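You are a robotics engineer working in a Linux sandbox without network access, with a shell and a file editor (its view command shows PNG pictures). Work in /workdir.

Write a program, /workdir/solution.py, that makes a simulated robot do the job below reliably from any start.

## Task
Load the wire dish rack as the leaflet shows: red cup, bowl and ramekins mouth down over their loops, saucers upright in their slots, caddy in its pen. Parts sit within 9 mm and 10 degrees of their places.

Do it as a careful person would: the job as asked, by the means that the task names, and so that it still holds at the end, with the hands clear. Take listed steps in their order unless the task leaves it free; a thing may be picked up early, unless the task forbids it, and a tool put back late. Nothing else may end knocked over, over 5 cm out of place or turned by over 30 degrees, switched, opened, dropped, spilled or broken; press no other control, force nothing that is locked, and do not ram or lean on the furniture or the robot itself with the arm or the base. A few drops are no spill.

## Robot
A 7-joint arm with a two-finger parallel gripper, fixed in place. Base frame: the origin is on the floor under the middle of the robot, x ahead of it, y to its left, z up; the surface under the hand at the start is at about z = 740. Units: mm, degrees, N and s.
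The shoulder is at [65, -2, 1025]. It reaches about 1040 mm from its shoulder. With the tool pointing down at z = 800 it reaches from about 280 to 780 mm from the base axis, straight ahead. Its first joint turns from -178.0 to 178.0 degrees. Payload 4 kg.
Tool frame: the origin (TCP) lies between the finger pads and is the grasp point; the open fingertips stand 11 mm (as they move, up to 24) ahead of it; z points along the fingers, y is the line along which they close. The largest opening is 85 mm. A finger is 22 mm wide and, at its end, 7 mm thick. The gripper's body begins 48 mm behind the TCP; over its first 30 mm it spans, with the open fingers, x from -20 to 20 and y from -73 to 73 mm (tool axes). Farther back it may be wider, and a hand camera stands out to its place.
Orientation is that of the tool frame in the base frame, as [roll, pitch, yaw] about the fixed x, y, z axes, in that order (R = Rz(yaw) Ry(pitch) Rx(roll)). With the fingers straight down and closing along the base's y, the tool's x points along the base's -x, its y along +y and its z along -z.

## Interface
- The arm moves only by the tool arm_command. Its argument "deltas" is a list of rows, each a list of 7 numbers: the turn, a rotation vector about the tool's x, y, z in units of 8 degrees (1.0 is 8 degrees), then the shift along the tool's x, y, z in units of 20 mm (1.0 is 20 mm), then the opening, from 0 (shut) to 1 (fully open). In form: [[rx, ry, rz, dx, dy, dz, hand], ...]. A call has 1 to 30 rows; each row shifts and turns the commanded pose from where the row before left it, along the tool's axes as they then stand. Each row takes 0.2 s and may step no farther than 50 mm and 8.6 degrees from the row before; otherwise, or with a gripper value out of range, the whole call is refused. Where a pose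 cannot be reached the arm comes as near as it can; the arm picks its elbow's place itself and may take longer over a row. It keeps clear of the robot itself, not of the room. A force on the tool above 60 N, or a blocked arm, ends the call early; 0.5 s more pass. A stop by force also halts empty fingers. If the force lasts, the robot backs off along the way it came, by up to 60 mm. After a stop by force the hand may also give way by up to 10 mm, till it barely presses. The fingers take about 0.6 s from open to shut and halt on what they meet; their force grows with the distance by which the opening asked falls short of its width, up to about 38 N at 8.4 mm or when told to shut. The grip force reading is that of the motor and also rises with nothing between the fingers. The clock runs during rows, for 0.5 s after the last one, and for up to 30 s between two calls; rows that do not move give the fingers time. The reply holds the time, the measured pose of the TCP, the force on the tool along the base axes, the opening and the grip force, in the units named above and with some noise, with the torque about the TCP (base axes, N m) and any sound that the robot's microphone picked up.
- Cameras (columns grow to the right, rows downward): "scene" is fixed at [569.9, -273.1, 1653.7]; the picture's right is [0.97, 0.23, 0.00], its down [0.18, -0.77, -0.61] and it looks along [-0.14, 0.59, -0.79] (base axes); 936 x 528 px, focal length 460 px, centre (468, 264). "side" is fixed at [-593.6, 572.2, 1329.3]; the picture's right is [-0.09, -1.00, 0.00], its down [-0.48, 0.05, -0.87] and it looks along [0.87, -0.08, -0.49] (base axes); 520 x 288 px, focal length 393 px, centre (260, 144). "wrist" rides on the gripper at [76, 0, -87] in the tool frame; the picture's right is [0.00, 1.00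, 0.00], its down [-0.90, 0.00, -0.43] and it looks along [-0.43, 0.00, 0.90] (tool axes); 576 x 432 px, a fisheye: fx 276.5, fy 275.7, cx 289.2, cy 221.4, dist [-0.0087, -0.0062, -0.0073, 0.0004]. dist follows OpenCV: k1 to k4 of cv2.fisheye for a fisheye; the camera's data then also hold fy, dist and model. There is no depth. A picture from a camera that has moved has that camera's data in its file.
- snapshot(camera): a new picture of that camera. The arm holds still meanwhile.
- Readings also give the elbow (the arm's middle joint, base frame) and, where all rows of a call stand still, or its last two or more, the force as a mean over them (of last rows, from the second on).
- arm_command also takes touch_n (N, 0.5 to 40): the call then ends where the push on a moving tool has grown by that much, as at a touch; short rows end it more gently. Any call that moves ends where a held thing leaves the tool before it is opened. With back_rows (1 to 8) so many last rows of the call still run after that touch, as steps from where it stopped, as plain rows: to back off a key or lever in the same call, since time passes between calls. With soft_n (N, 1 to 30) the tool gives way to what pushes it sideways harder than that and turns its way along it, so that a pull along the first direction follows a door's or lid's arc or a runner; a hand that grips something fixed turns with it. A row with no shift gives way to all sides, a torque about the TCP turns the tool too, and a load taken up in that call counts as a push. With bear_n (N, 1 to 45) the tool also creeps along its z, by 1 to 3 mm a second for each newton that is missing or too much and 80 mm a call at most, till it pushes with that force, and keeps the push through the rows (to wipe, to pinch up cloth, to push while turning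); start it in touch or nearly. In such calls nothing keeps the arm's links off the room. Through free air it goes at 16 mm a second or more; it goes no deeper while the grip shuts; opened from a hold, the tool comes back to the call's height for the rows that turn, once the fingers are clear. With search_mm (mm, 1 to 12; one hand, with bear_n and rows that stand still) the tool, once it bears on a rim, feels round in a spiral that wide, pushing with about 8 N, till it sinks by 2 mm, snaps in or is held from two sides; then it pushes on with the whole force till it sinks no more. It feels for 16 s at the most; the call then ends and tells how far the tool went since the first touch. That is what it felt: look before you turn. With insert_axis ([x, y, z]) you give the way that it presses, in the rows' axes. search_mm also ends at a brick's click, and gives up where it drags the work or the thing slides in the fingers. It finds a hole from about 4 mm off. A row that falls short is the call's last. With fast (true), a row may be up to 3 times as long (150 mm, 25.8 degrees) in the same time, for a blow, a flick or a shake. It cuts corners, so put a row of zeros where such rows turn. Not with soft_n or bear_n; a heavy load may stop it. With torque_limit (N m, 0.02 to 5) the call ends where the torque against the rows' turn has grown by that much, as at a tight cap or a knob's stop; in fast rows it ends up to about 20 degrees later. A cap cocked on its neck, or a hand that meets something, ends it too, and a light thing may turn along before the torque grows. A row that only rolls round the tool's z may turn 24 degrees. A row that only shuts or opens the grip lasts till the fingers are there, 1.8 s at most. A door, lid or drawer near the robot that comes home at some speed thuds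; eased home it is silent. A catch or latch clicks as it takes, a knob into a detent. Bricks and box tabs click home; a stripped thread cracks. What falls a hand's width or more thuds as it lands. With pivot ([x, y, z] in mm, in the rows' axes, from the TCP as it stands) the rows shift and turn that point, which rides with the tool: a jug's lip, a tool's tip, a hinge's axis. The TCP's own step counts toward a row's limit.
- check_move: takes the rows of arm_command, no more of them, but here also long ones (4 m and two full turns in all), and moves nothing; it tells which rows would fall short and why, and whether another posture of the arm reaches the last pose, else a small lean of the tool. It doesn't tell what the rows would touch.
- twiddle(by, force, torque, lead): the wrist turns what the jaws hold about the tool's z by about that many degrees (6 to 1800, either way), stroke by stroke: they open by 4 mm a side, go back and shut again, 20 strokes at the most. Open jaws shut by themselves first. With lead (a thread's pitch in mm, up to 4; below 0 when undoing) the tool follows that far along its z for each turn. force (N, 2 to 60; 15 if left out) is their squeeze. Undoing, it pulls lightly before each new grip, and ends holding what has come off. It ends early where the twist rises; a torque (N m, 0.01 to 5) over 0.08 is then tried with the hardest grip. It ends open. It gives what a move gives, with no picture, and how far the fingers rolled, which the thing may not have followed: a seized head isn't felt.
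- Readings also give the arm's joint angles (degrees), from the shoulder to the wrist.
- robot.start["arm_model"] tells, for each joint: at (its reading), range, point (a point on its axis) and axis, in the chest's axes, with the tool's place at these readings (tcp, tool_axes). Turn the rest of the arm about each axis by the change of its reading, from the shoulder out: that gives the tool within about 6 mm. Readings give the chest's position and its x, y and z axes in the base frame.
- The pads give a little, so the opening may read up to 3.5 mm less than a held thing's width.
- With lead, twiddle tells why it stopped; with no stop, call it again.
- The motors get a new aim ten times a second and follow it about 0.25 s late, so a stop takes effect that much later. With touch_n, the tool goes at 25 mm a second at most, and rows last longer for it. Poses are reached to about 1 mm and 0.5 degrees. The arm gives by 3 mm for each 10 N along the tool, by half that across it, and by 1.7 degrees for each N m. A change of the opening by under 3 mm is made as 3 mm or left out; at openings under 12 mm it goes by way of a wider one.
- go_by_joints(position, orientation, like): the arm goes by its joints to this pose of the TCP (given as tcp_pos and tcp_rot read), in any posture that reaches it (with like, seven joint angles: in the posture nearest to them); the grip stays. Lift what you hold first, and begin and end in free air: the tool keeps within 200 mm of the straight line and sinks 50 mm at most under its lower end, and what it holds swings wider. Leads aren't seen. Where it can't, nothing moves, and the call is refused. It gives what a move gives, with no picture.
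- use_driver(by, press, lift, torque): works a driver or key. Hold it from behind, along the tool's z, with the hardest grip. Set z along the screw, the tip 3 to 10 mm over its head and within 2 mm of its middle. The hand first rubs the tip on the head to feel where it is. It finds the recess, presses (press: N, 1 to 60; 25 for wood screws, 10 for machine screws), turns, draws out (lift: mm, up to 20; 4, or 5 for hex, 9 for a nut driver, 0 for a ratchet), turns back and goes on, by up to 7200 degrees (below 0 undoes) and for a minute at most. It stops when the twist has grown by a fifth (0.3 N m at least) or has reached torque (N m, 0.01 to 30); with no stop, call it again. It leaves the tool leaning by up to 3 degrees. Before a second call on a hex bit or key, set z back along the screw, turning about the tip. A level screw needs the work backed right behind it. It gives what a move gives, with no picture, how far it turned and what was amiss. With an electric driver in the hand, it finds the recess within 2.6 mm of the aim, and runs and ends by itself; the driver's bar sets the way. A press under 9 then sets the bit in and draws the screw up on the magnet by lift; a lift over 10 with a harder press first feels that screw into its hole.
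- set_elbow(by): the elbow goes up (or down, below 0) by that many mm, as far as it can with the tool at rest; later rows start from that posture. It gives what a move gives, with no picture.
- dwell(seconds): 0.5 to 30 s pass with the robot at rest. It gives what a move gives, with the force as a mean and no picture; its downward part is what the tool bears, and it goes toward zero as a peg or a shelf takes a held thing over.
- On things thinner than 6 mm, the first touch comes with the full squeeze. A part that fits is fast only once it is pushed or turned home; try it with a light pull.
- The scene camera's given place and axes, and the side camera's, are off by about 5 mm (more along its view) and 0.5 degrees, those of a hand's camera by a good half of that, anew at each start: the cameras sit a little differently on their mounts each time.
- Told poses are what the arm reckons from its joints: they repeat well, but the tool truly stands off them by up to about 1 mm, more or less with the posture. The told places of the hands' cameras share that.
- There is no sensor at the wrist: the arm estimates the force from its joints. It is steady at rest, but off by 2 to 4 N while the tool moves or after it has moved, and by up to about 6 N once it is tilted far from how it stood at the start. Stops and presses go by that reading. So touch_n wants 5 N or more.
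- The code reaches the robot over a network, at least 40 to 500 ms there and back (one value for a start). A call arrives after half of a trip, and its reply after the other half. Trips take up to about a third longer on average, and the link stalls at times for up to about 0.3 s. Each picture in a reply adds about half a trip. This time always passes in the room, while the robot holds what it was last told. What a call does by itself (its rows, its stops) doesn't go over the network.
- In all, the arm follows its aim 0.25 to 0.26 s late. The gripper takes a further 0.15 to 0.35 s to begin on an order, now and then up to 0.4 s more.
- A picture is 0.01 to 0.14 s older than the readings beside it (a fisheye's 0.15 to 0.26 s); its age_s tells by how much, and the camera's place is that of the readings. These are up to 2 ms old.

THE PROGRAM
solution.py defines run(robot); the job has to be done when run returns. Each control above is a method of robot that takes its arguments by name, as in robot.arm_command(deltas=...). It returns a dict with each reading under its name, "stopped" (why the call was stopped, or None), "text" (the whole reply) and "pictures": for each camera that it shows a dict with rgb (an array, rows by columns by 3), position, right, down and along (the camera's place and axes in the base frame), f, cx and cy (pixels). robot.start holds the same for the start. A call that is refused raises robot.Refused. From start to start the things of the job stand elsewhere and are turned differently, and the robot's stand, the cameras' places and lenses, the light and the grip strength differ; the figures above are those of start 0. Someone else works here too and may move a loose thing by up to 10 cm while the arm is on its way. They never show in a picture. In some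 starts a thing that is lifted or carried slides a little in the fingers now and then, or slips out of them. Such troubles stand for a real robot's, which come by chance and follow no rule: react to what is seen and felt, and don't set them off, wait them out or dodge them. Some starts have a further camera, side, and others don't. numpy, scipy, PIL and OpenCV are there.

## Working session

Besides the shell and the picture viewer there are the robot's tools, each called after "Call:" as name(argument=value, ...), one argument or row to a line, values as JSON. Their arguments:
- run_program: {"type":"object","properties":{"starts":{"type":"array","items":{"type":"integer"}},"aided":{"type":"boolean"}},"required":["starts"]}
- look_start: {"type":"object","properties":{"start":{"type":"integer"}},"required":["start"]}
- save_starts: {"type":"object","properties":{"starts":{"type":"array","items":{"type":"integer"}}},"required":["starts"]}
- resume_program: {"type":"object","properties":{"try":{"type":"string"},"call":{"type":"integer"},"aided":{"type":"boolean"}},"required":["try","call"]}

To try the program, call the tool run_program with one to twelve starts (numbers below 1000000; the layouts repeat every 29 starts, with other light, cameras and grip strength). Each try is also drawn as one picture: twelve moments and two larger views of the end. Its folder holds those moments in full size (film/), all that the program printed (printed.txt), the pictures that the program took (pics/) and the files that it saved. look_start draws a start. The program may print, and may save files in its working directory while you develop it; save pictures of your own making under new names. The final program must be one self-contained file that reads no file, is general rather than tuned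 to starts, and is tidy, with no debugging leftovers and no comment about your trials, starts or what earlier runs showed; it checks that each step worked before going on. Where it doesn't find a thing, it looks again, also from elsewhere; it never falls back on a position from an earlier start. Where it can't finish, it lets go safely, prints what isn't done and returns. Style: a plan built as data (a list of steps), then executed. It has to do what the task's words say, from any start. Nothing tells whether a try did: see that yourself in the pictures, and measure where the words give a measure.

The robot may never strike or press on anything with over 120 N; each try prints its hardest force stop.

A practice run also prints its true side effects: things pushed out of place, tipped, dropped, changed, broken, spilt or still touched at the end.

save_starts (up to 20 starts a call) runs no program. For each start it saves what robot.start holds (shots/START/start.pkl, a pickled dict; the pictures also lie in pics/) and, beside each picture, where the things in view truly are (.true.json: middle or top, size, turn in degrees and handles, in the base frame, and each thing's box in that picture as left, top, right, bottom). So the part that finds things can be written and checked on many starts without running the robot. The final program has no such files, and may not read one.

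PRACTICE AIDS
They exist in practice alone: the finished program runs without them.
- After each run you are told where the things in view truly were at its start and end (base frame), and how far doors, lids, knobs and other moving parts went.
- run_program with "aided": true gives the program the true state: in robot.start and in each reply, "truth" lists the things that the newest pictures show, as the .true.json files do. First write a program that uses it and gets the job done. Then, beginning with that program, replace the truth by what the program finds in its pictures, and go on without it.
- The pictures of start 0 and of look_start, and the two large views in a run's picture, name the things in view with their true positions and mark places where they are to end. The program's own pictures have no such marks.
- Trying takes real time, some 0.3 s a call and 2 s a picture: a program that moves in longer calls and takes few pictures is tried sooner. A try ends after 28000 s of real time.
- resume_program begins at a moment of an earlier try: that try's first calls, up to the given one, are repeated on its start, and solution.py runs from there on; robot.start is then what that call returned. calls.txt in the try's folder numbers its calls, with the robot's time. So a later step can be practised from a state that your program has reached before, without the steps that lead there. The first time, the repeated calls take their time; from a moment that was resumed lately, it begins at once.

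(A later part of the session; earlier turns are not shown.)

```bash
cd /workdir && cat src/30_view.py src/40_chain.py src/50_plan.py
```

```text
# ---------------------------------------------------------------- pictures

class Camera:
    """What is learnt about one camera: how it really sits on its mount, and its colours."""

    def __init__(self):
        self.mount, self.slack = np.eye(4), 6.0
        self.tones = np.array([[-0.43, -1.0], [-0.1, -0.15]])

    def learn_tones(self, rgb):
        """Follows the tints of wood and of grey things (logs of g/r and b/r)."""
        p = rgb[::3, ::3].reshape(-1, 3)
        p = np.log(p[(p.sum(1) > 130) & (p.max(1) < 245)] + 1)
        tint, tones = p[:, 1:] - p[:, :1], self.tones.copy()
        for reach in (0.45, 0.3, 0.2, 0.15):
            far = np.linalg.norm((tint - tones[:, None]) * np.array([[[1.6, 0.7]], [[1.3, 1.0]]]), axis=2)
            near = [(far[k] < reach) & (far[k] < far[1 - k]) for k in (0, 1)]
            if min(n.sum() for n in near) < 600:
                return
            tones = np.array([np.median(tint[n], axis=0) for n in near])
        self.tones = tones


class View:
    """One picture with its camera's geometry and the colour maps that the fits use."""

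    def __init__(self, picture, camera, robot_balls):
        self.camera = camera
        axes = np.array([picture['right'], picture['down'], picture['along']], float).T
        self.told = pose(Rotation.from_matrix(axes).as_matrix(), picture['position'])
        self.focal = np.array([picture['f'], picture.get('fy', picture['f'])])
        self.bend = picture['dist'] if picture.get('model') == 'fisheye' else None
        self.centre = np.array([picture['cx'], picture['cy']]) - 0.5
        self.raw = np.asarray(picture['rgb'])
        rgb = cv2.GaussianBlur(self.raw[..., :3].astype(np.float32), (0, 0), 0.7)
        camera.learn_tones(rgb)
        wood, grey = np.exp(np.c_[[0, 0], camera.tones]).astype(np.float32)
        r, g, b = (rgb / grey).transpose(2, 0, 1)
        wood = wood / grey
        k = (wood[1] - wood[2]) / (1 - wood[2])
        self.rose = k * r + (1 - k) * b - g
        self.red = np.where(r > b, self.rose / (r + 10), 0).astype(np.float32)
        self.wood = np.where(self.red < 0.06, (g - b) / (r + 10) / (wood[1] - wood[2]), 0).astype(np.float32)
        self.blue = np.ascontiguousarray(b)
        self.level = float(np.median(r[self.wood > 0.6])) if (self.wood > 0.6).any() else 110.0
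        self.slate = 1 - np.clip(np.max([self.wood, self.red / 0.15, (b / self.level - 0.8) / 0.4], axis=0), 0, 1)
        self.inside = {'red': (self.red > 0.07).astype(np.float32), 'slate': (self.slate > 0.5).astype(np.float32)}
        self.lens = np.ones(r.shape, np.float32)
        if self.bend is not None:
            v, u = np.indices(r.shape)
            self.lens[np.hypot(u - self.centre[0], v - self.centre[1]) > r.shape[1] * 0.485] = 0
        self.balls = robot_balls
        self.open = self.without([]).open

    @property
    def eye(self):
        return (self.told @ self.camera.mount)[:3, 3]

    def project(self, P):
        T = self.told @ self.camera.mount
        d = (P - T[:3, 3]) @ T[:3, :3]
        if self.bend is None:
            return self.centre + self.focal * d[..., :2] / np.maximum(d[..., 2:], 1e-3)
        r = np.hypot(d[..., :1], d[..., 1:2]) + 1e-9
        t = np.minimum(np.arctan2(r, d[..., 2:]), 1.4)
        k, t2 = self.bend, t * t
        return self.centre + self.focal * d[..., :2] / r * t * (1 + t2 * (k[0] + t2 * (k[1] + t2 * (k[2] + t2 * k[3]))))

    def without(self, things):
        """The same view, with the places where the robot and these things show counted as hidden."""
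        view = copy.copy(self)
        view.open = self.lens.copy()
        far = np.linalg.norm(self.balls[:, :3] - self.eye, axis=1)
        for (u, v), radius, d in zip(self.project(self.balls[:, :3]), self.balls[:, 3], far):
            if d > 2.5 * radius and max(abs(u), abs(v)) < 3000:
                cv2.circle(view.open, (round(u), round(v)), round(self.focal[0] * (radius + self.camera.slack) / d + 1), 0, -1)
        for thing in things:
            outline = cv2.convexHull(np.clip(self.project(apply(thing.T, thing.shape.hull)), -3000, 3000).round().astype(np.int32))
            cv2.fillConvexPoly(view.open, outline, 0)
            cv2.polylines(view.open, [outline], True, 0, 4)
        return view

    @staticmethod
    def read(image, uv):
        flat = np.clip(uv, -9, 9000).reshape(-1, 2).astype(np.float32)
        pad = np.zeros((-len(flat) % 1000, 2), np.float32)
        if not len(flat):
            return np.zeros(uv.shape[:-1], np.float32)
        values = cv2.remap(image, np.vstack([flat, pad]).reshape(-1, 1000, 2), None, cv2.INTER_LINEAR)
        return values.ravel()[:len(flat)].reshape(uv.shape[:-1])

    def offsets(self, shape, P, N, reach):
        """Along each normal, how far the edge or wire is seen from its point; which were found, which could be."""
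        uv = self.project(P)
        way = self.project(P + N) - uv
        scale = np.linalg.norm(way, axis=1) + 1e-9
        span = max(2.0, min(40.0, round(reach * float(np.median(scale)))))
        steps = np.arange(-span, span + 0.1, 0.5)

        def along(image, extra):
            t = steps + np.reshape(extra, (-1, 1))
            return self.read(image, uv[:, None] + (way / scale[:, None])[:, None] * t[..., None])

        if shape.colour == 'wire':
            w = shape.radii * scale
            left, right = along(self.blue, -w - 1.5), along(self.blue, w + 1.5)
            score = (along(self.blue, -w / 2) + along(self.blue, w / 2)) / 2 - (np.maximum(left, right) + (left + right) / 2) / 2
            good = score > 0.1 * self.level
        elif shape.colour == 'red':
            score = along(self.rose, -1.2) - along(self.rose, 1.2)
            inner, outer = along(self.red, -2.5), along(self.red, 2.5)
            good = (inner > 0.07) & (outer < 0.075) & (inner - outer > 0.05)
        elif shape.colour == 'dark':
            inner, outer = along(self.blue, -1.5), along(self.blue, 1.5)
            score = (outer - inner) / (outer + inner + 0.2 * self.level)
            good = (score > 0.04) & (inner < 0.55 * self.level) & (outer < 0.95 * self.level)
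        else:
            score = along(self.slate, -1.2) - along(self.slate, 1.2)
            inner = np.minimum(along(self.slate, -2.5), along(self.slate, -4.5))
            good = (inner > 0.45) & (inner - along(self.slate, 2) > 0.3)
        free = along(self.open, 2) > 0.99
        score = np.where(good & free, np.maximum(score, 1e-6), 0)
        k = np.clip((score * (1 - 0.5 * (steps / span) ** 2)).argmax(1), 1, len(steps) - 2)
        rows = np.arange(len(k))
        for _ in range(2):
            k = np.clip(k + np.argmax([score[rows, k - 1], score[rows, k], score[rows, k + 1]], axis=0) - 1, 1, len(steps) - 2)
        a, b, c = score[rows, k - 1], score[rows, k], score[rows, k + 1]
        found = (b > 0) & (b >= a) & (b >= c)
        fine = np.where((a > 0) & (c > 0), (c - a) / (2 * np.maximum(2 * b - a - c, 1e-6)), 0)
        return (steps[k] + 0.5 * np.clip(fine, -0.5, 0.5)) / scale, found, free[:, len(steps) // 2], scale


def nudge(T, twist, about):
    """T shifted and turned by a twist given in the axes of, and about, another pose."""
    return about @ pose(Rotation.from_rotvec(twist[3:]).as_matrix(), twist[:3]) @ inverse(about) @ T


def pulls(shape, T, view, reach):
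    """Outline points and normals, how far out the view shows them, and how much each counts."""
    P, N = shape.contour(apply(inverse(T), view.eye[None])[0])
    P, N = apply(T, P), N @ T[:3, :3].T
    off, found, free, scale = view.offsets(shape, P, N, reach)
    noise = 0.4 + 0.5 / scale
    weight = found / noise ** 2 / (1 + (off / np.maximum(noise, reach / 3)) ** 2) ** 2 * min(1, 60 / len(P))
    return P, N, off, weight, np.array([(found & free & (abs(off) < 2.2 * noise)).sum(), free.sum(), len(P)])


def levers(P, N, frame):
    """How far points move along their normals for a twist in the axes of a frame."""
    return np.hstack([N @ frame[:3, :3], np.cross(P - frame[:3, 3], N) @ frame[:3, :3]])


@dataclass
class Fit:
    T: np.ndarray
    support: float
    visible: float


def fit(shape, T, views, doubt, about=None, reaches=(12, 8, 5, 3, 2, 2)):
    """Moves a shape till its outline or wires lie on what the views show.

    doubt tells how far it may be off (mm and radians) along and about the axes of `about`.
    Support is the share of the visible outline that was found.
    """
    about = pose(None, Thing(shape, T).middle) if about is None else about
    stiff = 1 / np.maximum(doubt, 1e-6) ** 2
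    start, state = T, np.zeros(6)
    for reach in reaches:
        H, g, counts = np.diag(stiff), -stiff * state, 0
        for view, aspect in itertools.product(views, getattr(shape, 'aspects', [shape])[:1 if reach > 5 else 2]):
            P, N, off, weight, count = pulls(aspect, T, view, reach)
            J = levers(P, N, about @ shift(*state[:3]))
            H, g, counts = H + J.T @ (J * weight[:, None]), g + J.T @ (weight * off), counts + count
        state = state + np.linalg.solve(H, g)
        T = nudge(start, state, about)
    return Fit(T, counts[0] / max(counts[1], 1), counts[1] / counts[2])


def refit(shape, T, views, doubt, about=None):
    """A fit that also starts from places round T when the first one is poorly borne out."""
    about = pose(None, Thing(shape, T).middle) if about is None else about
    first = fit(shape, T, views, doubt, about)
    if first.support > 0.85 or first.visible < 0.1:
        return first
    twists = [sign * row for row in np.diag(doubt) for sign in (1, -1) if row[:3].sum() > 3 or row[3:].sum() > 0.1]
    best = max((fit(shape, nudge(T, twist, about), views, doubt, about) for twist in twists), key=lambda f: f.support)
    return best if best.support > first.support + 0.07 and best.visible > 0.7 * first.visible else first


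def calibrate(things, views, reaches):
    """Corrects the camera's mount, and the places of things on the table, till the views agree."""
    camera = views[0].camera
    doubts = [[3, 3, 6, 0.006, 0.006, 0.006]] + [[20, 20, 0.3, 0, 0, 0.1 * (t.shape.colour != 'red')] for t in things]
    stiff = 1 / np.maximum(np.ravel(doubts), 1e-6) ** 2
    for reach in reaches:
        state = np.r_[camera.mount[:3, 3], rotvec(np.eye(4), camera.mount), np.zeros(6 * len(things))]
        state[8::6] = [thing.T[2, 3] - TABLE_Z for thing in things]
        H, g = np.diag(stiff), -stiff * state
        for k, thing in enumerate(things):
            for view in views:
                P, N, off, weight, _ = pulls(thing.shape, thing.T, view, reach)
                J = np.zeros((len(P), len(state)))
                J[:, :6] = -levers(P, N, view.told @ camera.mount)
                J[:, 6 * k + 6:6 * k + 12] = levers(P, N, pose(None, thing.T[:3, 3]))
                H, g = H + J.T @ (J * weight[:, None]), g + J.T @ (weight * off)
        step = np.linalg.solve(H, g).reshape(-1, 6)
        camera.mount = camera.mount @ nudge(np.eye(4), step[0], np.eye(4))
        for thing, twist in zip(things, step[1:]):
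            thing.T = nudge(thing.T, twist, pose(None, thing.T[:3, 3]))

# ---------------------------------------------------------------- the arm's kinematics

class Chain:
    """Forward and inverse kinematics, for stacks of postures (radians)."""

    def __init__(self, start):
        model = start['arm_model']
        chest = pose(np.array(start['chest axes']).T, start['chest position'])
        self.at = np.radians(model['at'])
        self.low, self.high = np.radians(model['range']).T
        self.axes = unit(np.array(model['axis']) @ chest[:3, :3].T)
        self.points = apply(chest, np.array(model['point'], float))
        self.tool = tool_pose(start)
        self.skew = np.cross(self.axes[:, None, :], -np.eye(3))
        self.hub = np.array([*self.points[0, :2], self.points[1, 2]])

    def forward(self, q):
        """The tool's poses, and each joint's axis and point."""
        n = len(q)
        R, p = np.tile(np.eye(3), (n, 1, 1)), np.zeros((n, 3))
        axes, points = np.empty((n, 7, 3)), np.empty((n, 7, 3))
        sin, cos = np.sin(q - self.at)[..., None, None], np.cos(q - self.at)[..., None, None]
        for j, K in enumerate(self.skew):
            axes[:, j], points[:, j] = R @ self.axes[j], R @ self.points[j] + p
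            R = R @ (np.eye(3) + sin[:, j] * K + (1 - cos[:, j]) * (K @ K))
            p = points[:, j] - R @ self.points[j]
        T = np.tile(np.eye(4), (n, 1, 1))
        T[:, :3, :3], T[:, :3, 3] = R @ self.tool[:3, :3], R @ self.tool[:3, 3] + p
        return T, axes, points

    def solve(self, q, goal, rounds):
        """The postures next to q that reach the goal poses, and by how much they miss (mm)."""
        for k in range(rounds + 1):
            T, axes, points = self.forward(q)
            w = Rotation.from_matrix(goal[..., :3, :3] @ np.swapaxes(T[:, :3, :3], 1, 2)).as_rotvec()
            error = np.hstack([(goal[..., :3, 3] - T[:, :3, 3]) / 300, w])
            if k == rounds:
                return q, np.linalg.norm(error, axis=1) * 300
            J = np.concatenate([np.cross(axes, T[:, None, :3, 3] - points) / 300, axes], axis=2)
            step = (J @ np.linalg.solve(np.swapaxes(J, 1, 2) @ J + 4e-4 * np.eye(6), error[..., None]))[..., 0]
            q = q + step / np.maximum(1, abs(step).max(1, keepdims=True) / 0.5)

    def postures(self, T, swivel):
        """Postures for tool poses, with the elbow swung out of the upright plane by swivel (radians)."""
        upper, fore = np.linalg.norm(self.points[[3, 5]] - self.points[[1, 3]], axis=1)
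        wrist = self.wrist(T) - self.hub
        d = np.linalg.norm(wrist, axis=1, keepdims=True)
        u = wrist / d
        v = unit(Z - u * u[:, 2:])
        cos = np.clip((upper ** 2 + d ** 2 - fore ** 2) / (2 * upper * d), -1, 1)
        arm = cos * u + np.sqrt(1 - cos ** 2) * (np.cos(swivel)[:, None] * v + np.sin(swivel)[:, None] * np.cross(u, v))
        q = np.zeros((len(T), 7))
        q[:, 0], q[:, 1] = np.arctan2(arm[:, 1], arm[:, 0]), np.arccos(arm[:, 2])
        f = Rotation.from_euler('ZY', q[:, :2]).inv().apply(unit(wrist - upper * arm))
        q[:, 2], q[:, 3] = -np.arctan2(f[:, 1], f[:, 0]), np.arccos(np.clip(f[:, 2], -1, 1))
        R = (Rotation.from_euler('ZY', q[:, :2]) * Rotation.from_euler('ZY', q[:, 2:4] * [-1, 1])).inv().as_matrix()
        R = R @ T[:, :3, :3] * [-1, -1, 1]
        q[:, 4], q[:, 5] = -np.arctan2(R[:, 1, 2], R[:, 0, 2]), np.arccos(np.clip(R[:, 2, 2], -1, 1))
        q[:, 6] = -np.arctan2(R[:, 2, 1], -R[:, 2, 0])
        return self.solve(q, T, 3)

    def wrist(self, T):
        return T[..., :3, 3] - T[..., :3, 2] * np.linalg.norm(self.tool[:3, 3] - self.points[5])

    def room(self, q):
        """Degrees left to the nearest joint limit; a straight elbow or wrist counts as one."""
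        low, high = self.low.copy(), self.high.copy()
        low[[3, 5]] = np.radians([12, 0])
        return np.degrees(np.minimum(q - low, high - q).min(-1))

    @staticmethod
    def link_balls(points):
        """The upper arm and the forearm as balls."""
        s = np.linspace(0, 1, 9)[1:, None]
        centres = np.concatenate([points[:, None, a] + s * (points[:, None, b] - points[:, None, a]) for a, b in ((1, 3), (3, 5))], axis=1)
        return np.concatenate([centres, np.full(centres.shape[:2] + (1,), 55.0)], axis=2)

# ---------------------------------------------------------------- motion planning

class Trouble(Exception):
    """A move or a check went wrong."""


def carried(T, balls):
    return np.concatenate([apply(T, balls[:, :3]), np.broadcast_to(balls[:, 3:], T.shape[:-2] + (len(balls), 1))], axis=-1)


def load_balls(shape, grip):
    """A held thing as balls in the tool's axes; grip is the tool's pose in the thing's axes."""
    return np.c_[apply(inverse(grip), shape.hull), np.ones(len(shape.hull))]


def bottom(balls):
    """How far the lowest of the balls is over the table."""
    return (balls[..., 2] - balls[..., 3]).min() - TABLE_Z


def gaps(balls, things, cap=50.0):
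    """How far each ball is from the nearest thing, up to cap."""
    flat = balls.reshape(-1, 4)
    out = np.full(len(flat), cap)
    for thing in things:
        hull = apply(thing.T, thing.shape.hull)
        near = np.flatnonzero(flat[:, 2] - flat[:, 3] < hull[:, 2].max() + cap)
        for k in (0, 1):
            c, r = flat[near, k], flat[near, 3] + cap
            near = near[(c + r > hull[:, k].min()) & (c - r < hull[:, k].max())]
        out[near] = np.minimum(out[near], thing.shape.distance(apply(inverse(thing.T), flat[near, :3])) - flat[near, 3])
    return out.reshape(balls.shape[:-1])


@dataclass
class Option:
    """One way to do something at any of several sites.

    The path lists straight moves as (tool pose in the site's axes, how far it is raised from there).
    """

    path: list
    opening: float
    sites: np.ndarray
    costs: object = 0.0
    extra: np.ndarray = field(default_factory=lambda: np.zeros((0, 4)))

    def sampled(self):
        poses, lifts = [self.path[0][0][None]], [[self.path[0][1]]]
        for (A, a), (B, b) in zip(self.path, self.path[1:]):
            steps = between(A, B, 20, 10, math.ceil(abs(b - a) / 20))
            poses.append(steps)
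            lifts.append(np.linspace(a, b, len(steps) + 1)[1:])
        return np.concatenate(poses), np.concatenate(lifts)


@dataclass
class Choice:
    cost: float
    option: Option
    site: np.ndarray
    q: np.ndarray


class Planner:
    """Ranks options by how clear they keep of things and of the joints' limits, and finds routes to them."""

    LEAST, WANTED = 4.0, 20.0

    def __init__(self, chain):
        self.chain = chain
        self.body = STAND + [Thing(Prism(chain.hub[:2] + circle(60, 16), 700, chain.hub[2] + 55), np.eye(4))]

    def rank(self, options, things, q_now, enough=250):
        """The workable pairs of option and site, the best first."""
        found = []
        for option in options:
            path, lifts = option.sampled()
            wrists = apply(option.sites, self.chain.wrist(path)) + lifts[:, None] * Z
            reach = np.linalg.norm(wrists - self.chain.hub, axis=2)
            costs = option.costs + np.maximum(0, 330 - reach.min(1)) / 60 + np.maximum(0, reach.max(1) - 660) / 50
            order = np.argsort(costs)
            order = order[((reach.min(1) > 255) & (reach.max(1) < 728))[order]]
            hand = hand_balls(option.opening)
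            swept, rise = carried(path, hand).reshape(-1, 4), np.repeat(lifts, len(hand))
            cells = np.round(np.c_[swept[:, :3], rise] / np.maximum(2, swept[:, 3:] / 3))
            some = np.unique(np.c_[cells, swept[:, 3]], axis=0, return_index=True)[1]
            swept, rise, kept = swept[some], rise[some], []
            for k in range(0, len(order), 120):
                some = order[k:k + 120]
                some = some[gaps(carried(option.sites[some], option.extra), things).min(1, initial=50) >= self.LEAST]
                balls = carried(option.sites[some], swept)
                balls[..., 2] += rise
                gap = gaps(balls, things + self.body, self.WANTED).min(1)
                good = (gap >= self.LEAST) & ((balls[..., 2] - balls[..., 3]).min(1) > TABLE_Z + 1)
                if good.any():
                    tight = 4 * (1 - gap[good] / self.WANTED) ** 2
                    kept += self.track(option, some[good], costs[some[good]] + tight, things, q_now)
                if len(kept) > enough:
                    break
            found += kept
        return sorted(found, key=lambda choice: choice.cost)

    def track(self, option, some, costs, things, q_now):
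        """Follows the path at each site from several postures; returns those that get through."""
        swivels = np.radians([0, 25, -25] if len(some) > 20 else [0, 20, -20, 45, -45])
        sites, swivel = np.repeat(option.sites[some], len(swivels), axis=0), np.tile(swivels, len(some))
        goals = [raised(sites @ T, lift) for T, lift in zip(*option.sampled())]
        first, miss = self.chain.postures(goals[0], swivel)
        q, room, gap = first, np.full(len(first), 180.0), np.full(len(first), 40.0)
        for goal in goals:
            q, off = self.chain.solve(q, goal, 2)
            miss, room = np.maximum(miss, off), np.minimum(room, self.chain.room(q))
            gap = np.minimum(gap, gaps(self.chain.link_balls(self.chain.forward(q)[2]), things + STAND).min(1))
        costs = (np.repeat(costs, len(swivels)) + 4 * np.maximum(0, 1 - room / 25) ** 2 + abs(swivel)
                 + 0.35 * abs(first - q_now).max(1) + (40 - gap) / 15)
        return [Choice(costs[k], option, sites[k], first[k]) for k in np.flatnonzero((miss < 2) & (room > 4) & (gap > 12))]

    def route(self, q0, q1, hand, things, height):
        """Postures to go through by the joints, from this height up as low as keeps clear of things, or None."""
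        for level in (h for h in (0, 110, 140, 175, 220, 270, 320, 380) if h >= height):
            ends = [self.eased(q, hand, level, 0) for q in (q0, q1)]
            if not (self.clear(q0, ends[0], hand, things) and self.clear(ends[1], q1, hand, things)):
                continue
            ways = [ends] + [[ends[0], self.eased(sum(ends) / 2, hand, level, inward), ends[1]] for inward in (0, 90, 180)]
            ways += [[ends[0], *(self.eased(q, hand, level, 140) for q in ends), ends[1]]]
            for way in ways:
                if all(self.clear(a, b, hand, things) for a, b in zip(way, way[1:])):
                    stops = [q0, *way, q1]
                    return [q for a, b in zip(stops, stops[1:]) if a is not b for q in self.split(a, b)]
        return None

    def eased(self, q, hand, level, inward):
        """The posture with the hand raised to a level, if it is lower, and drawn toward the base."""
        T = self.chain.forward(q[None])[0][0]
        lift = max(0, level - bottom(carried(T, hand)))
        if lift < 10 and not inward:
            return q
        T = shift(*(inward * unit(self.chain.hub[:2] - T[:2, 3])), lift) @ T
        return np.clip(self.chain.solve(q[None], T, 6)[0][0], self.chain.low + 0.1, self.chain.high - 0.1)

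    def clear(self, q0, q1, hand, things):
        count = 3 + int(np.degrees(abs(q1 - q0).max()) / 2)
        T, _, points = self.chain.forward(np.linspace(q0, q1, count))
        balls = carried(T, hand)
        gap = np.minimum(gaps(balls, things + self.body, 30), balls[..., 2] - balls[..., 3] - TABLE_Z).min(1)
        gap = np.minimum(gap, gaps(self.chain.link_balls(points), things + STAND, 30).min(1))
        near_end = np.minimum(gap[0] + np.linalg.norm(T[:, :3, 3] - T[0, :3, 3], axis=1) / 8,
                              gap[-1] + np.linalg.norm(T[:, :3, 3] - T[-1, :3, 3], axis=1) / 8)
        return bool((gap >= np.minimum(np.minimum(25, near_end), max(gap[0], gap[-1], 12)) - 3).all())

    def split(self, q0, q1):
        """Cuts a joint move into pieces on which the tool keeps near its straight line."""
        p = self.chain.forward(np.linspace(q0, q1, 13))[0][:, :3, 3]
        if np.linalg.norm(p - np.linspace(p[0], p[-1], 13), axis=1).max() < 150 and p[:, 2].min() > p[[0, -1], 2].min() - 30:
            return [q1]
        return self.split(q0, (q0 + q1) / 2) + self.split((q0 + q1) / 2, q1)
```

```bash
cd /workdir && cat src/60_arm.py src/65_find.py src/70_scene.py dev/hook.py
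```

```text
# ---------------------------------------------------------------- the robot

class Arm:
    """The robot's controls in terms of poses, with its last readings and its cameras."""

    def __init__(self, robot):
        self.robot = robot
        self.chain = Chain(robot.start)
        self.cameras = {name: Camera() for name in robot.start['pictures']}
        self.asked = 1.0
        self.note(robot.start)

    def note(self, reply):
        self.T, self.q = tool_pose(reply), np.radians(reply['joint angles'])
        self.opening, self.force = reply['gripper_width'], np.array(reply['ft_force'])
        return reply['stopped']

    def view(self, name, picture):
        balls = carried(self.T, hand_balls(np.clip(self.opening, 0, 85)))
        if name != 'wrist':
            points = self.chain.forward(self.q[None])[2]
            links = [np.linspace(points[0, a], points[0, b], 10) for a, b in ((1, 3), (3, 5))]
            links.append(np.linspace([*self.chain.hub[:2], TABLE_Z], self.chain.hub, 8))
            mast = [(*MAST, z, 32 if z < 1400 else 70) for z in range(720, 1520, 30)]
            balls = np.vstack([balls, mast, np.c_[np.vstack(links), np.full(28, 56.0)]])
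        return View(picture, self.cameras[name], balls)

    def look(self, name='wrist'):
        return self.view(name, self.robot.snapshot(camera=name)['pictures'][name])

    def travel(self, q):
        """Goes to a posture by the joints; returns why that ended early, or None."""
        T = self.chain.forward(q[None])[0][0]
        try:
            return self.note(self.robot.go_by_joints(
                position=T[:3, 3].tolist(), like=np.degrees(q).tolist(),
                orientation=Rotation.from_matrix(T[:3, :3]).as_euler('xyz', degrees=True).tolist()))
        except self.robot.Refused as refusal:
            return f'the arm refused to go: {refusal}'

    def move(self, *poses, mm=30.0, degrees=6.0, opening=None, **limits):
        """Straight moves through the poses; returns why they ended early, or None."""
        if opening is not None:
            self.asked = float(np.clip(opening / 85, 0, 1))
        rows, last = [], self.T
        for goal in poses:
            for T in between(last, goal, mm, degrees):
                step = np.r_[np.degrees(rotvec(last, T)) / 8, (inverse(last) @ T)[:3, 3] / 20, self.asked]
                rows.append(step.tolist())
                last = T
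        for k in range(0, len(rows), 30):
            stopped = self.note(self.robot.arm_command(deltas=rows[k:k + 30], **limits))
            if stopped:
                return stopped
        if np.linalg.norm(self.T[:3, 3] - last[:3, 3]) > 8 or np.linalg.norm(rotvec(self.T, last)) > 0.07:
            return 'the arm fell short of the pose'
        return None

    def fingers(self, *openings):
        """Sets the opening, through several in turn if given."""
        rows = [[0.0] * 6 + [float(np.clip(w / 85, 0, 1))] for w in openings]
        self.asked = rows[-1][6]
        return self.note(self.robot.arm_command(deltas=rows + rows[-1:]))



# ---------------------------------------------------------------- finding things

def lattice(half, step):
    """Level points round the origin, as rows (along y) by columns (along x) by 3."""
    x, y = np.meshgrid(*(np.arange(-(h // step), h // step + 1) * step for h in half))
    return np.dstack([x, y, np.zeros(x.shape)]).astype(float)


def spread(views, image, P):
    """What each view's image shows at these points (0 where hidden), and how freely it sees them."""
    uv = [view.project(P) for view in views]
    seen = np.array([view.read(view.open, u) for view, u in zip(views, uv)])
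    return seen * np.array([view.read(image(view), u) for view, u in zip(views, uv)]), seen


def is_wood(view):
    return ((view.wood > 0.35) & (view.wood < 1.6)).astype(np.float32)


def ridges(view):
    """How much each pixel stands out as part of a thin bright line."""
    return np.minimum(1, cv2.morphologyEx(view.blue, cv2.MORPH_TOPHAT, np.ones((7, 7), np.uint8)) / view.level)


def find_table(views):
    """The pose of the table's top, with x along its length."""
    best, cells = (-1, None), lattice((1100, 900), 20)
    for yaw in range(0, 180, 3):
        frame = shift(400, 100, TABLE_Z) @ turn(Z, yaw)
        wood, seen = spread(views, is_wood, apply(frame, cells))
        share = (wood.sum(0) + 0.05) / (seen.sum(0) + 0.2)
        score = cv2.boxFilter(share, -1, tuple(int(h / 10) for h in TABLE_HALF), borderType=cv2.BORDER_CONSTANT)
        if score.max() > best[0]:
            best = (score.max(), frame @ shift(*cells.reshape(-1, 3)[score.argmax()]))
    return best[1]


def refine_table(T, views):
    """The pose near T that has the most wood just inside the table's edges and the least just outside."""
    cells, best = lattice(TABLE_HALF + 100, 4), (-np.inf, T)
    for yaw in np.arange(-5, 5.1, 0.5):
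        frame = T @ turn(Z, yaw)
        wood, seen = spread(views, is_wood, apply(frame, cells))
        share = ((wood.sum(0) - 0.5 * seen.sum(0)) / (seen.sum(0) + 0.1)).astype(np.float32)
        outside = (abs(lattice(TABLE_HALF + 24, 4)[..., :2]) - TABLE_HALF).max(2)
        score = cv2.matchTemplate(share, (-np.sign(outside) * (outside > -25)).astype(np.float32), cv2.TM_CCORR)
        row, column = np.unravel_index(score.argmax(), score.shape)
        if score.max() > best[0]:
            best = (score.max(), frame @ shift(4 * (column - score.shape[1] // 2), 4 * (row - score.shape[0] // 2), 0))
    return best[1]


def find_rack(views, table):
    """The pose at which the rack's rim matches best, to within a half turn."""
    cells = lattice(TABLE_HALF + 120, 4)
    lines, seen = spread(views, ridges, apply(table, cells) + [0, 0, RACK.rim])
    lines = cv2.GaussianBlur((lines.sum(0) / (seen.sum(0) + 0.1)).astype(np.float32), (0, 0), 0.8)
    best = (-np.inf, None)
    for yaw in np.arange(0, 180, 1.5):
        stencil = np.zeros((125, 125), np.float32)
        for grow, weight in (((1, 1, 1), 1), ((1.08, 1.11, 1), -1)):
            u, v, _ = np.round(apply(turn(Z, yaw), RACK_RIM.points * grow) / 4 + 62).astype(int).T
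            np.add.at(stencil, (v, u), weight)
        score = cv2.matchTemplate(lines, stencil, cv2.TM_CCORR)
        row, column = np.unravel_index(score.argmax(), score.shape)
        if score.max() > best[0]:
            best = (score.max(), table @ shift(*cells[row + 62, column + 62]) @ turn(Z, yaw))
    return best[1]


def turn_rack(T, views):
    """The rack's pose or its half turn, whichever the fittings bear out."""
    ways = [fit(RACK_FITTINGS, T @ turn(Z, yaw), views, np.zeros(6), reaches=(2,)) for yaw in (0, 180)]
    return max(ways, key=lambda way: way.support).T


def filled(shape, poses, views, grow=1.0):
    """For each pose, how much of the shape, grown about its middle, shows in its colour."""
    middle = shape.core.mean(0)
    colour, seen = spread(views, lambda view: view.inside[shape.colour], apply(poses, middle + grow * (shape.core - middle)))
    return colour.sum((0, 2)) / np.maximum(seen.sum((0, 2)), 0.4 * len(shape.core))


def on_table(shape, T, mm, up=0.4):
    """The doubt about a thing that rests on the table."""
    return [mm, mm, up, 0, 0, 0.3 if lie_of(T) == 'side' or shape is CADDY else 0]


def guesses(shape, lie, views, spots):
    """The few poses at these spots in which a shape would best fill a patch of its colour."""
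    rest = resting(shape, lie)
    colour, seen = spread(views, lambda view: view.inside[shape.colour], spots + Thing(shape, rest).middle)
    near = spots[colour.sum(0) > np.maximum(0.5, 0.45 * seen.sum(0))]
    yaws = range(0, 360, 15) if lie == 'side' else range(0, 180, 15) if shape is CADDY else (0,)
    poses = np.tile(np.array([turn(Z, yaw) @ rest for yaw in yaws]), (len(near), 1, 1))
    poses[:, :3, 3] += np.repeat(near, len(yaws), axis=0)
    score = np.zeros(len(poses))
    for k in range(0, len(poses), 4000):
        score[k:k + 4000] = filled(shape, poses[k:k + 4000], views) - 0.5 * filled(shape, poses[k:k + 4000], views, 1.7)
    for _ in range(5):
        if not len(score) or score.max() < 0.45:
            return
        T = poses[score.argmax()]
        score[(np.linalg.norm(poses[:, :3, 3] - T[:3, 3], axis=1) < 25) & (poses[:, :3, 0] @ T[:3, 0] > 0.8)] = 0
        yield T


def clearest(shape, T, views, count):
    """The views that show a thing largest and least hidden."""
    def worth(view):
        uv = view.project(apply(T, shape.hull))
        return view.read(view.open, uv).mean() ** 4 / np.linalg.norm(view.eye - T[:3, 3])

    ranked = sorted(views, key=worth, reverse=True)[:count]
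    return [view for view in ranked if worth(view) >= 0.3 * worth(ranked[0])]


def find_part(shape, lies, views, spots):
    """The best fit for a shape that rests at one of these spots, or None."""
    loose = views[0].camera.slack > 2

    def tried(T, how):
        return how(shape, T, clearest(shape, T, views, 1 if loose else 3), on_table(shape, T, 12, 8 if loose else 0.4))

    fits = sorted((tried(T, fit) for lie in lies for T in guesses(shape, lie, views, spots)), key=lambda f: -f.support)
    if fits and fits[0].support < 0.85:
        fits = [tried(f.T, refit) for f in fits[:3]]
    fits = [f for f in fits if f.support > 0.55 and f.visible > 0.4 and filled(shape, f.T[None], views)[0] > 0.65]
    return max(fits, key=lambda f: f.support, default=None)


def find_clutter(views, others, table, known):
    """Whatever else hides the table's top, as prisms: the broad leaflet is tall, the rest is low.

    A small patch where the other views show wood is only glare.
    """
    cells = apply(table, lattice(TABLE_HALF - 10, 6))
    wood, seen = spread([view.without(known) for view in views], is_wood, cells)
    hidden = (wood.max(0) < 0.5) & (seen.max(0) > 0.9)
    hidden &= gaps(np.dstack([cells + [0, 0, 15], np.zeros(hidden.shape)]), known) > 18
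    solid = cv2.morphologyEx(hidden.astype(np.uint8), cv2.MORPH_OPEN, np.ones((5, 5), np.uint8), borderValue=0)
    count, labels = cv2.connectedComponents(solid)
    found = []
    for patch in (cells[labels == k] for k in range(1, count)):
        if len(patch) > 600:
            found.append(Prism(patch[:, :2], TABLE_Z, TABLE_Z + 275, 0.35))
        elif spread(others, is_wood, patch)[0].max(0).mean() < 0.8:
            found.append(Prism(patch[:, :2], TABLE_Z, TABLE_Z + 120))
    return [Thing(prism, np.eye(4)) for prism in found]


# ---------------------------------------------------------------- the scene

PARTS = (BOWL, CUP, SAUCER, SAUCER, RAMEKIN, RAMEKIN, CADDY)
LIES = {SAUCER: ('up', 'down'), CADDY: ('up',)}


def lies(shape):
    return LIES.get(shape, ('up', 'side', 'down'))


def apart(shape, A, B):
    """How far two poses of a part differ: mm between its middles, and degrees, its symmetry aside."""
    degrees = angle(A[:3, 2], B[:3, 2])
    if shape is CADDY:
        degrees = max(degrees, min(angle(A[:3, 0], B[:3, 0]), angle(A[:3, 0], -B[:3, 0])))
    return np.linalg.norm(Thing(shape, A).middle - Thing(shape, B).middle), degrees


class Scene:
    """Where everything is believed to be, kept up to date from the wrist camera's pictures."""

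    def __init__(self, table):
        self.table, self.rack = table, None
        self.parts, self.clutter = [], []

    def things(self, *but):
        return [t for t in self.parts + self.clutter + [self.rack] if t is not None and t not in but]

    def spots(self, margin, step):
        return apply(self.table, lattice(TABLE_HALF - margin, step)).reshape(-1, 3)

    def in_rack(self, part):
        return bool((abs(apply(inverse(self.rack.T), part.middle[None])[0, :2]) < RACK.hull.max(0)[:2]).all())

    def unhidden(self, view, part):
        """The view without whatever hides a part or could be taken for it."""
        far = np.linalg.norm(part.middle - view.eye)
        others = [p for p in self.parts if p is not part
                  and (p.shape.colour == part.shape.colour or np.linalg.norm(p.middle - view.eye) < far)]
        return view.without(others + [self.rack] * (part.shape is CADDY and not self.in_rack(part)))

    def find_loose(self, views, keep):
        """Looks all over the table for the parts, but for those that are kept."""
        self.parts, wanted = list(keep), list(PARTS)
        for part in keep:
            wanted.remove(part.shape)
        spots = self.spots(-10, 8)
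        spots = spots[(abs(apply(inverse(self.rack.T), spots)[:, :2]) > RACK.hull.max(0)[:2] + 10).any(1)]
        for shape in wanted:
            masked = [view.without(self.parts + [self.rack] * (shape is CADDY)) for view in views]
            found = find_part(shape, lies(shape), masked, spots)
            if found:
                self.parts.append(Thing(shape, found.T))

    def follow_rack(self, views, held=None):
        """Refits the rack, and moves what it holds along with it; tells whether it was seen where expected."""
        views = [view.without(self.parts) for view in views]
        doubt = [8, 8, 0.3, 0, 0, 0.04]
        top = fit(RACK_TOP, self.rack.T, views, doubt, reaches=(8, 5, 3))
        whole = fit(RACK, top.T, views, doubt, reaches=(3, 2, 2))
        if top.visible < 0.12:
            return True
        if min(top.support, whole.support) < 0.5:
            return False
        self.move_rack(whole.T, held)
        return True

    def move_rack(self, T, held=None):
        if apart(CADDY, T, self.rack.T)[0] > 4:
            for part in [p for p in self.parts if p is not held and self.in_rack(p)]:
                part.T = T @ inverse(self.rack.T) @ part.T
        self.rack.T = T

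    def confirm(self, part, views):
        """Refits a part in the rack; tells whether the views bear it out."""
        views = clearest(part.shape, part.T, [self.unhidden(view, part) for view in views], 3)
        found = refit(part.shape, part.T, views, [5, 5, 2, 0.06, 0.06, 0.06])
        if found.visible < 0.2:
            return True
        if found.support < 0.5 or filled(part.shape, found.T[None], views)[0] < 0.5:
            return False
        part.T = found.T
        return True

    def follow(self, part, view, closely):
        """Checks that a part is still in its place, or finds it nearby; tells how far it has moved."""
        if self.in_rack(part):
            before = part.T
            if not self.confirm(part, [view]):
                raise Trouble(f'the {part.shape.name} is not where it was in the rack')
            return sum(apart(part.shape, before, part.T))
        view = self.unhidden(view, part)
        found = refit(part.shape, part.T, [view], on_table(part.shape, part.T, 10))
        if found.visible < (0.25 if closely else 0.6):
            return 0.0
        if found.support < 0.5:
            spots = self.spots(-10, 6)
            spots = spots[np.linalg.norm(spots - part.middle, axis=1) < 150]
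            found = find_part(part.shape, lies(part.shape), [view], spots)
            if not found:
                raise Trouble(f'the {part.shape.name} is not where it was')
        mm, degrees = apart(part.shape, part.T, found.T)
        if closely or mm + degrees > 10:
            part.T = found.T
            return mm + degrees
        return 0.0


# ======== development hook
import pickle as _pickle, time as _time, traceback as _tb, sys as _sys
np.set_printoptions(precision=1, suppress=True, linewidth=200)
_log = open('log.txt', 'w', buffering=1)
_S = {'n': 0, 'pic': 0, 't': 0.0, 'truth': [], 'loader': None, 'rec': []}
def _say(*a): print(f"[{_S['n']} {_S['t']:.0f}s]", *a, file=_log)
class _Robot:
    def __init__(self, robot): self._r = robot; self.start = robot.start; self.Refused = robot.Refused
    def __getattr__(self, name):
        def call(**kw):
            r = getattr(self._r, name)(**kw); _S['n'] += 1; _S['t'] = r.get('time', _S['t'])
            if name == 'snapshot':
                _S['pic'] += 1; _S['truth'] = r.get('truth', [])
                L = _S['loader']
                if L is not None:
                    key = lambda t: (t.shape.name, t.T.copy())
                    _pickle.dump(dict(n=_S['n'], cam=kw['camera'], pic=r['pictures'][kw['camera']], T=L.arm.T, q=L.arm.q, opening=L.arm.opening, truth=_S['truth'],
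                        mount=L.arm.cameras['wrist'].mount, tones=L.arm.cameras['wrist'].tones, parts=[key(p) for p in L.scene.parts], held=L.scene.parts.index(L.held) if L.held in L.scene.parts else None,
                        grip=L.grip, rack=None if L.scene.rack is None else L.scene.rack.T, table=L.scene.table, clutter=[(c.shape.hull) for c in L.scene.clutter]), open(f"rec{_S['n']:03d}.pkl", 'wb'))
            else:
                sound = [l for l in r['text'].splitlines() if 'sound' in l or 'thud' in l]
                if r['stopped'] or sound: _say('   STOP', name, (r['stopped'] or '')[:110], sound, 'F', r['ft_force'], 'w', r['gripper_width'])
            return r
        return call
def _err(part):
    c = [t for t in _S['truth'] if t['name'].endswith(part.shape.name)]
    if not c: return 'no truth'
    P = apply(part.T, part.shape.hull); mid = (P.max(0) + P.min(0)) / 2 if False else part.middle
    t = min(c, key=lambda t: np.linalg.norm(mid - t['centre']))
    return f"err {mid - t['centre']} tilt {angle(part.T[:3,2], Z):.0f}/{t.get('tilt')}"
def _logfit(_fit, only):
    def new(shape, T, views, *a, **k):
        f = _fit(shape, T, views, *a, **k); who = _sys._getframe(1).f_code.co_name
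        if who in only:
            d = apart(shape if shape.name != 'rack' else CADDY, T, f.T)
            if who != 'follow' or _sys._getframe(1).f_locals.get('closely') or (f.visible > .6 and (f.support < .6 or d[0] > 6)):
                _say(f'      {who} {shape.name} sup {f.support:.2f} vis {f.visible:.2f} d {d[0]:.1f} {d[1]:.1f}', _err(Thing(shape, f.T)) if _S['truth'] else '', f"w {_S['loader'].arm.opening}" if who == 'measure_grip' else '')
        return f
    return new
fit = _logfit(fit, ('follow_rack',)); refit = _logfit(refit, ('follow', 'confirm', 'measure_grip'))
def _wrap(cls, name, show=None):
    old = getattr(cls, name)
    def new(self, *a, **k):
        t = _time.process_time()
        if show is None: _say(name, *[getattr(x, 'name', None) or getattr(getattr(x, 'shape', None), 'name', '') for x in a])
        try: r = old(self, *a, **k)
        except Exception as e:
            if not getattr(e, '_seen', 0): e._seen = 1; _say('!!', name, repr(e)[:200])
            raise
        if show: _say('  ', name, show(self, a, r), f'cpu {_time.process_time() - t:.1f}')
        return r
    setattr(cls, name, new)
for _n in ('survey', 'pick', 'approach', 'lay', 'seat', 'lower', 'release', 'load', 'recover', 'inspect', 'set_down', 'finish'):
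    if hasattr(Loader, _n): _wrap(Loader, _n)
_wrap(Loader, 'reach', lambda s, a, r: 'none' if r is None else f'cost {r.cost:.1f} site {r.site[:3,3]} q {np.degrees(r.q).round()} dq {np.degrees(abs(r.q - s.arm.q).max()):.0f}')
_wrap(Arm, 'fingers', lambda s, a, r: f'{a} -> {s.opening}')
_init = Loader.__init__
def _new_init(self, robot): _init(self, robot); _S['loader'] = self
Loader.__init__ = _new_init
_run = run
def run(robot):
    _pickle.dump(dict(robot.start), open('start.pkl', 'wb'))
    try: _run(_Robot(robot))
    except Exception: _say(_tb.format_exc()); print('EXC', _tb.format_exc().splitlines()[-1][:150])
    L = _S['loader']
    _say('mount', L.arm.cameras['wrist'].mount[:3, 3], 'rack', L.scene.rack.T[:3, 3], heading(L.scene.rack.T[:3, 0]))
    for p in L.scene.parts: _say('end', p.shape.name, apply(inverse(L.scene.rack.T), p.middle[None])[0], (L.scene.rack.T[:3, :3].T @ p.T[:3, 2]) * 57)
```

Call:
run_program(
  starts=[12,5,3],
  aided=true,
)

```text
start 12: the program ran to its end; ended at 1804 s after 931 calls; force stops 1, the hardest at 60 N; side effects: none; picture: runs/008_start12/film.png
truly, at the start (base frame, mm): wire dish rack middle [452.0, -181.0, 782.0], turned -89.0 degrees; red cup middle [652.0, 106.0, 813.0], turned 81.0 degrees; red bowl middle [630.0, 280.0, 785.0], turned -162.0 degrees; red ramekin middle [425.0, 89.0, 761.0], turned -158.0 degrees; red saucer middle [367.0, -468.0, 753.0], turned 99.0 degrees; red ramekin middle [370.0, 221.0, 761.0], turned -165.0 degrees; red saucer middle [537.0, -498.0, 753.0], turned -2.0 degrees; spoon caddy middle [420.0, 329.0, 789.0], turned -162.0 degrees; rack leaflet middle [803.0, -204.0, 873.0], turned -91.0 degrees
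truly, at the end (base frame, mm): wire dish rack middle [453.0, -185.0, 782.0], turned -90.0 degrees; red cup middle [526.0, -57.0, 825.0], turned 22.0 degrees; red bowl middle [688.0, 125.0, 782.0], turned -35.0 degrees; red ramekin middle [379.0, -209.0, 773.0], turned -134.0 degrees; red saucer middle [507.0, -171.0, 808.0], turned -178.0 degrees; red ramekin middle [395.0, 165.0, 21.0], turned -97.0 degrees; red saucer middle [503.0, -236.0, 808.0], turned 9.0 degrees; spoon caddy middle [551.0, 52.0, 767.0], turned -171.0 degrees; rack leaflet middle [803.0, -204.0, 873.0], turned -91.0 degrees
as
Looking again: the ramekin is not where it was
Looking again: the ramekin is not where it was
Looking again: the ramekin is not where it was
Looking again: the cup slipped out of the fingers
Looking again: stopped in row 4: the force on the tool changed by as much as was asked; the commanded pose now lies on the row's line, as far along as the tool got
Looking again: stopped in row 4: the force on the tool changed by as much as was asked; the commanded pose now lies on the row's line, as far along as the tool got
Looking again: stopped in row 4: the force on the tool changed by as much as was asked; the commanded pose now lies on the row's line, as far along as the tool got
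Looking again: stopped in row 8: the force on the tool changed by as much as was asked; the commanded pose now lies on the row's line, as far along as the tool got
Looking again: stopped in row 8: the force on the tool changed by as much as was asked; the commanded pose now lies on the row's line, as far along as the tool got
Looking again: the bowl is not where it was
Looking again: the bowl is not where it was
Looking again: the bowl is not where it was
Looking again: the bowl is not where it was
Looking again: stopped in row 12: the arm was blocked (hand on something outside); the commanded pose is now the measured one
Looking again: the ramekin is not where it was
Looking again: the bowl is not where it was
Looking again: the bowl is not where it was
Looking again: the bowl is not where it was
Looking again: the bowl is not where it was
Looking again: the ramekin slipped out of the fingers
Looking again: the ramekin slipped out of the fingers
Looking again: the ramekin is not where it was
Looking again: the caddy was not found
Looking again: the caddy was not found
Looking again: the caddy was not found
Looking again: the caddy was not found
Looking again: the cup moved from between the fingers
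Looking again: there is no clear way to the bowl
Looking again: there is no clear way to the bowl
Looking again: there is no clear way to the bowl
Looking again: there is no clear way to the bowl
Looking again: stopped in row 6: the force on the tool changed by as much as was asked; the commanded pose now lies on the row's line, as far along as the tool got
Looking again: the ramekin slipped out of the fingers
Looking again: the second ramekin was not found
Looking again: the second ramekin was not found
Looking again: the second ramekin was not found
Not done: caddy, bowl, second ramekin

start 5: the program ran to its end; ended at 1013 s after 651 calls; force stops 0; side effects: none; picture: runs/008_start5/film.png
truly, at the start (base frame, mm): wire dish rack middle [466.0, -267.0, 782.0], turned -95.0 degrees; red cup middle [622.0, 87.0, 813.0], turned 51.0 degrees; red bowl middle [719.0, 255.0, 785.0], turned -95.0 degrees; red ramekin middle [393.0, -16.0, 761.0], turned 176.0 degrees; red saucer middle [378.0, -574.0, 753.0], turned -174.0 degrees; red ramekin middle [420.0, 110.0, 761.0], turned 156.0 degrees; red saucer middle [557.0, -591.0, 753.0], turned -59.0 degrees; spoon caddy middle [420.0, 231.0, 789.0], turned -7.0 degrees; rack leaflet middle [792.0, -190.0, 873.0], turned -91.0 degrees
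truly, at the end (base frame, mm): wire dish rack middle [460.0, -304.0, 782.0], turned -97.0 degrees; red cup middle [548.0, -187.0, 825.0], turned 16.0 degrees; red bowl middle [422.0, -192.0, 797.0], turned -96.0 degrees; red ramekin middle [380.0, -319.0, 773.0], turned 87.0 degrees; red saucer middle [512.0, -297.0, 808.0], turned -132.0 degrees; red ramekin middle [373.0, -407.0, 773.0], turned 136.0 degrees; red saucer middle [503.0, -361.0, 808.0], turned 1.0 degrees; spoon caddy middle [495.0, -442.0, 801.0], turned -97.0 degrees; rack leaflet middle [792.0, -190.0, 873.0], turned -91.0 degrees
Looking again: the caddy does not come down in its place
Looking again: the cup slipped out of the fingers
Looking again: the rack is not where it was
Looking again: the ramekin does not come down in its place
Looking again: the caddy is not where it was in the rack
Looking again: the bowl was not found
Looking again: the bowl was not found
Looking again: the bowl was not found
Looking again: the bowl was not found
Not done: bowl

start 3: the program ran to its end; ended at 866 s after 446 calls; force stops 0; side effects: none; picture: runs/008_start3/film.png
truly, at the start (base frame, mm): wire dish rack middle [463.0, -201.0, 782.0], turned -103.0 degrees; red cup middle [745.0, 131.0, 813.0], turned 6.0 degrees; red bowl middle [636.0, 309.0, 785.0], turned 117.0 degrees; red ramekin middle [368.0, 75.0, 761.0], turned -167.0 degrees; red saucer middle [378.0, -528.0, 753.0], turned 96.0 degrees; red ramekin middle [350.0, 180.0, 761.0], turned 174.0 degrees; red saucer middle [569.0, -501.0, 753.0], turned -66.0 degrees; spoon caddy middle [364.0, 328.0, 789.0], turned -154.0 degrees; rack leaflet middle [761.0, -175.0, 873.0], turned -94.0 degrees
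truly, at the end (base frame, mm): wire dish rack middle [463.0, -201.0, 782.0], turned -103.0 degrees; red cup middle [563.0, -96.0, 825.0], turned 51.0 degrees; red bowl middle [441.0, -88.0, 797.0], turned -94.0 degrees; red ramekin middle [383.0, -206.0, 773.0], turned -157.0 degrees; red saucer middle [518.0, -200.0, 808.0], turned 166.0 degrees; red ramekin middle [362.0, -294.0, 773.0], turned 134.0 degrees; red saucer middle [505.0, -264.0, 808.0], turned -10.0 degrees; spoon caddy middle [483.0, -342.0, 801.0], turned 77.0 degrees; rack leaflet middle [761.0, -175.0, 873.0], turned -94.0 degrees
Looking again: the cup slipped out of the fingers
Looking again: the cup slipped out of the fingers
Looking again: the bowl slipped out of the fingers
Looking again: the ramekin slipped out of the fingers
Looking again: the ramekin slipped out of the fingers
The rack is loaded.
```

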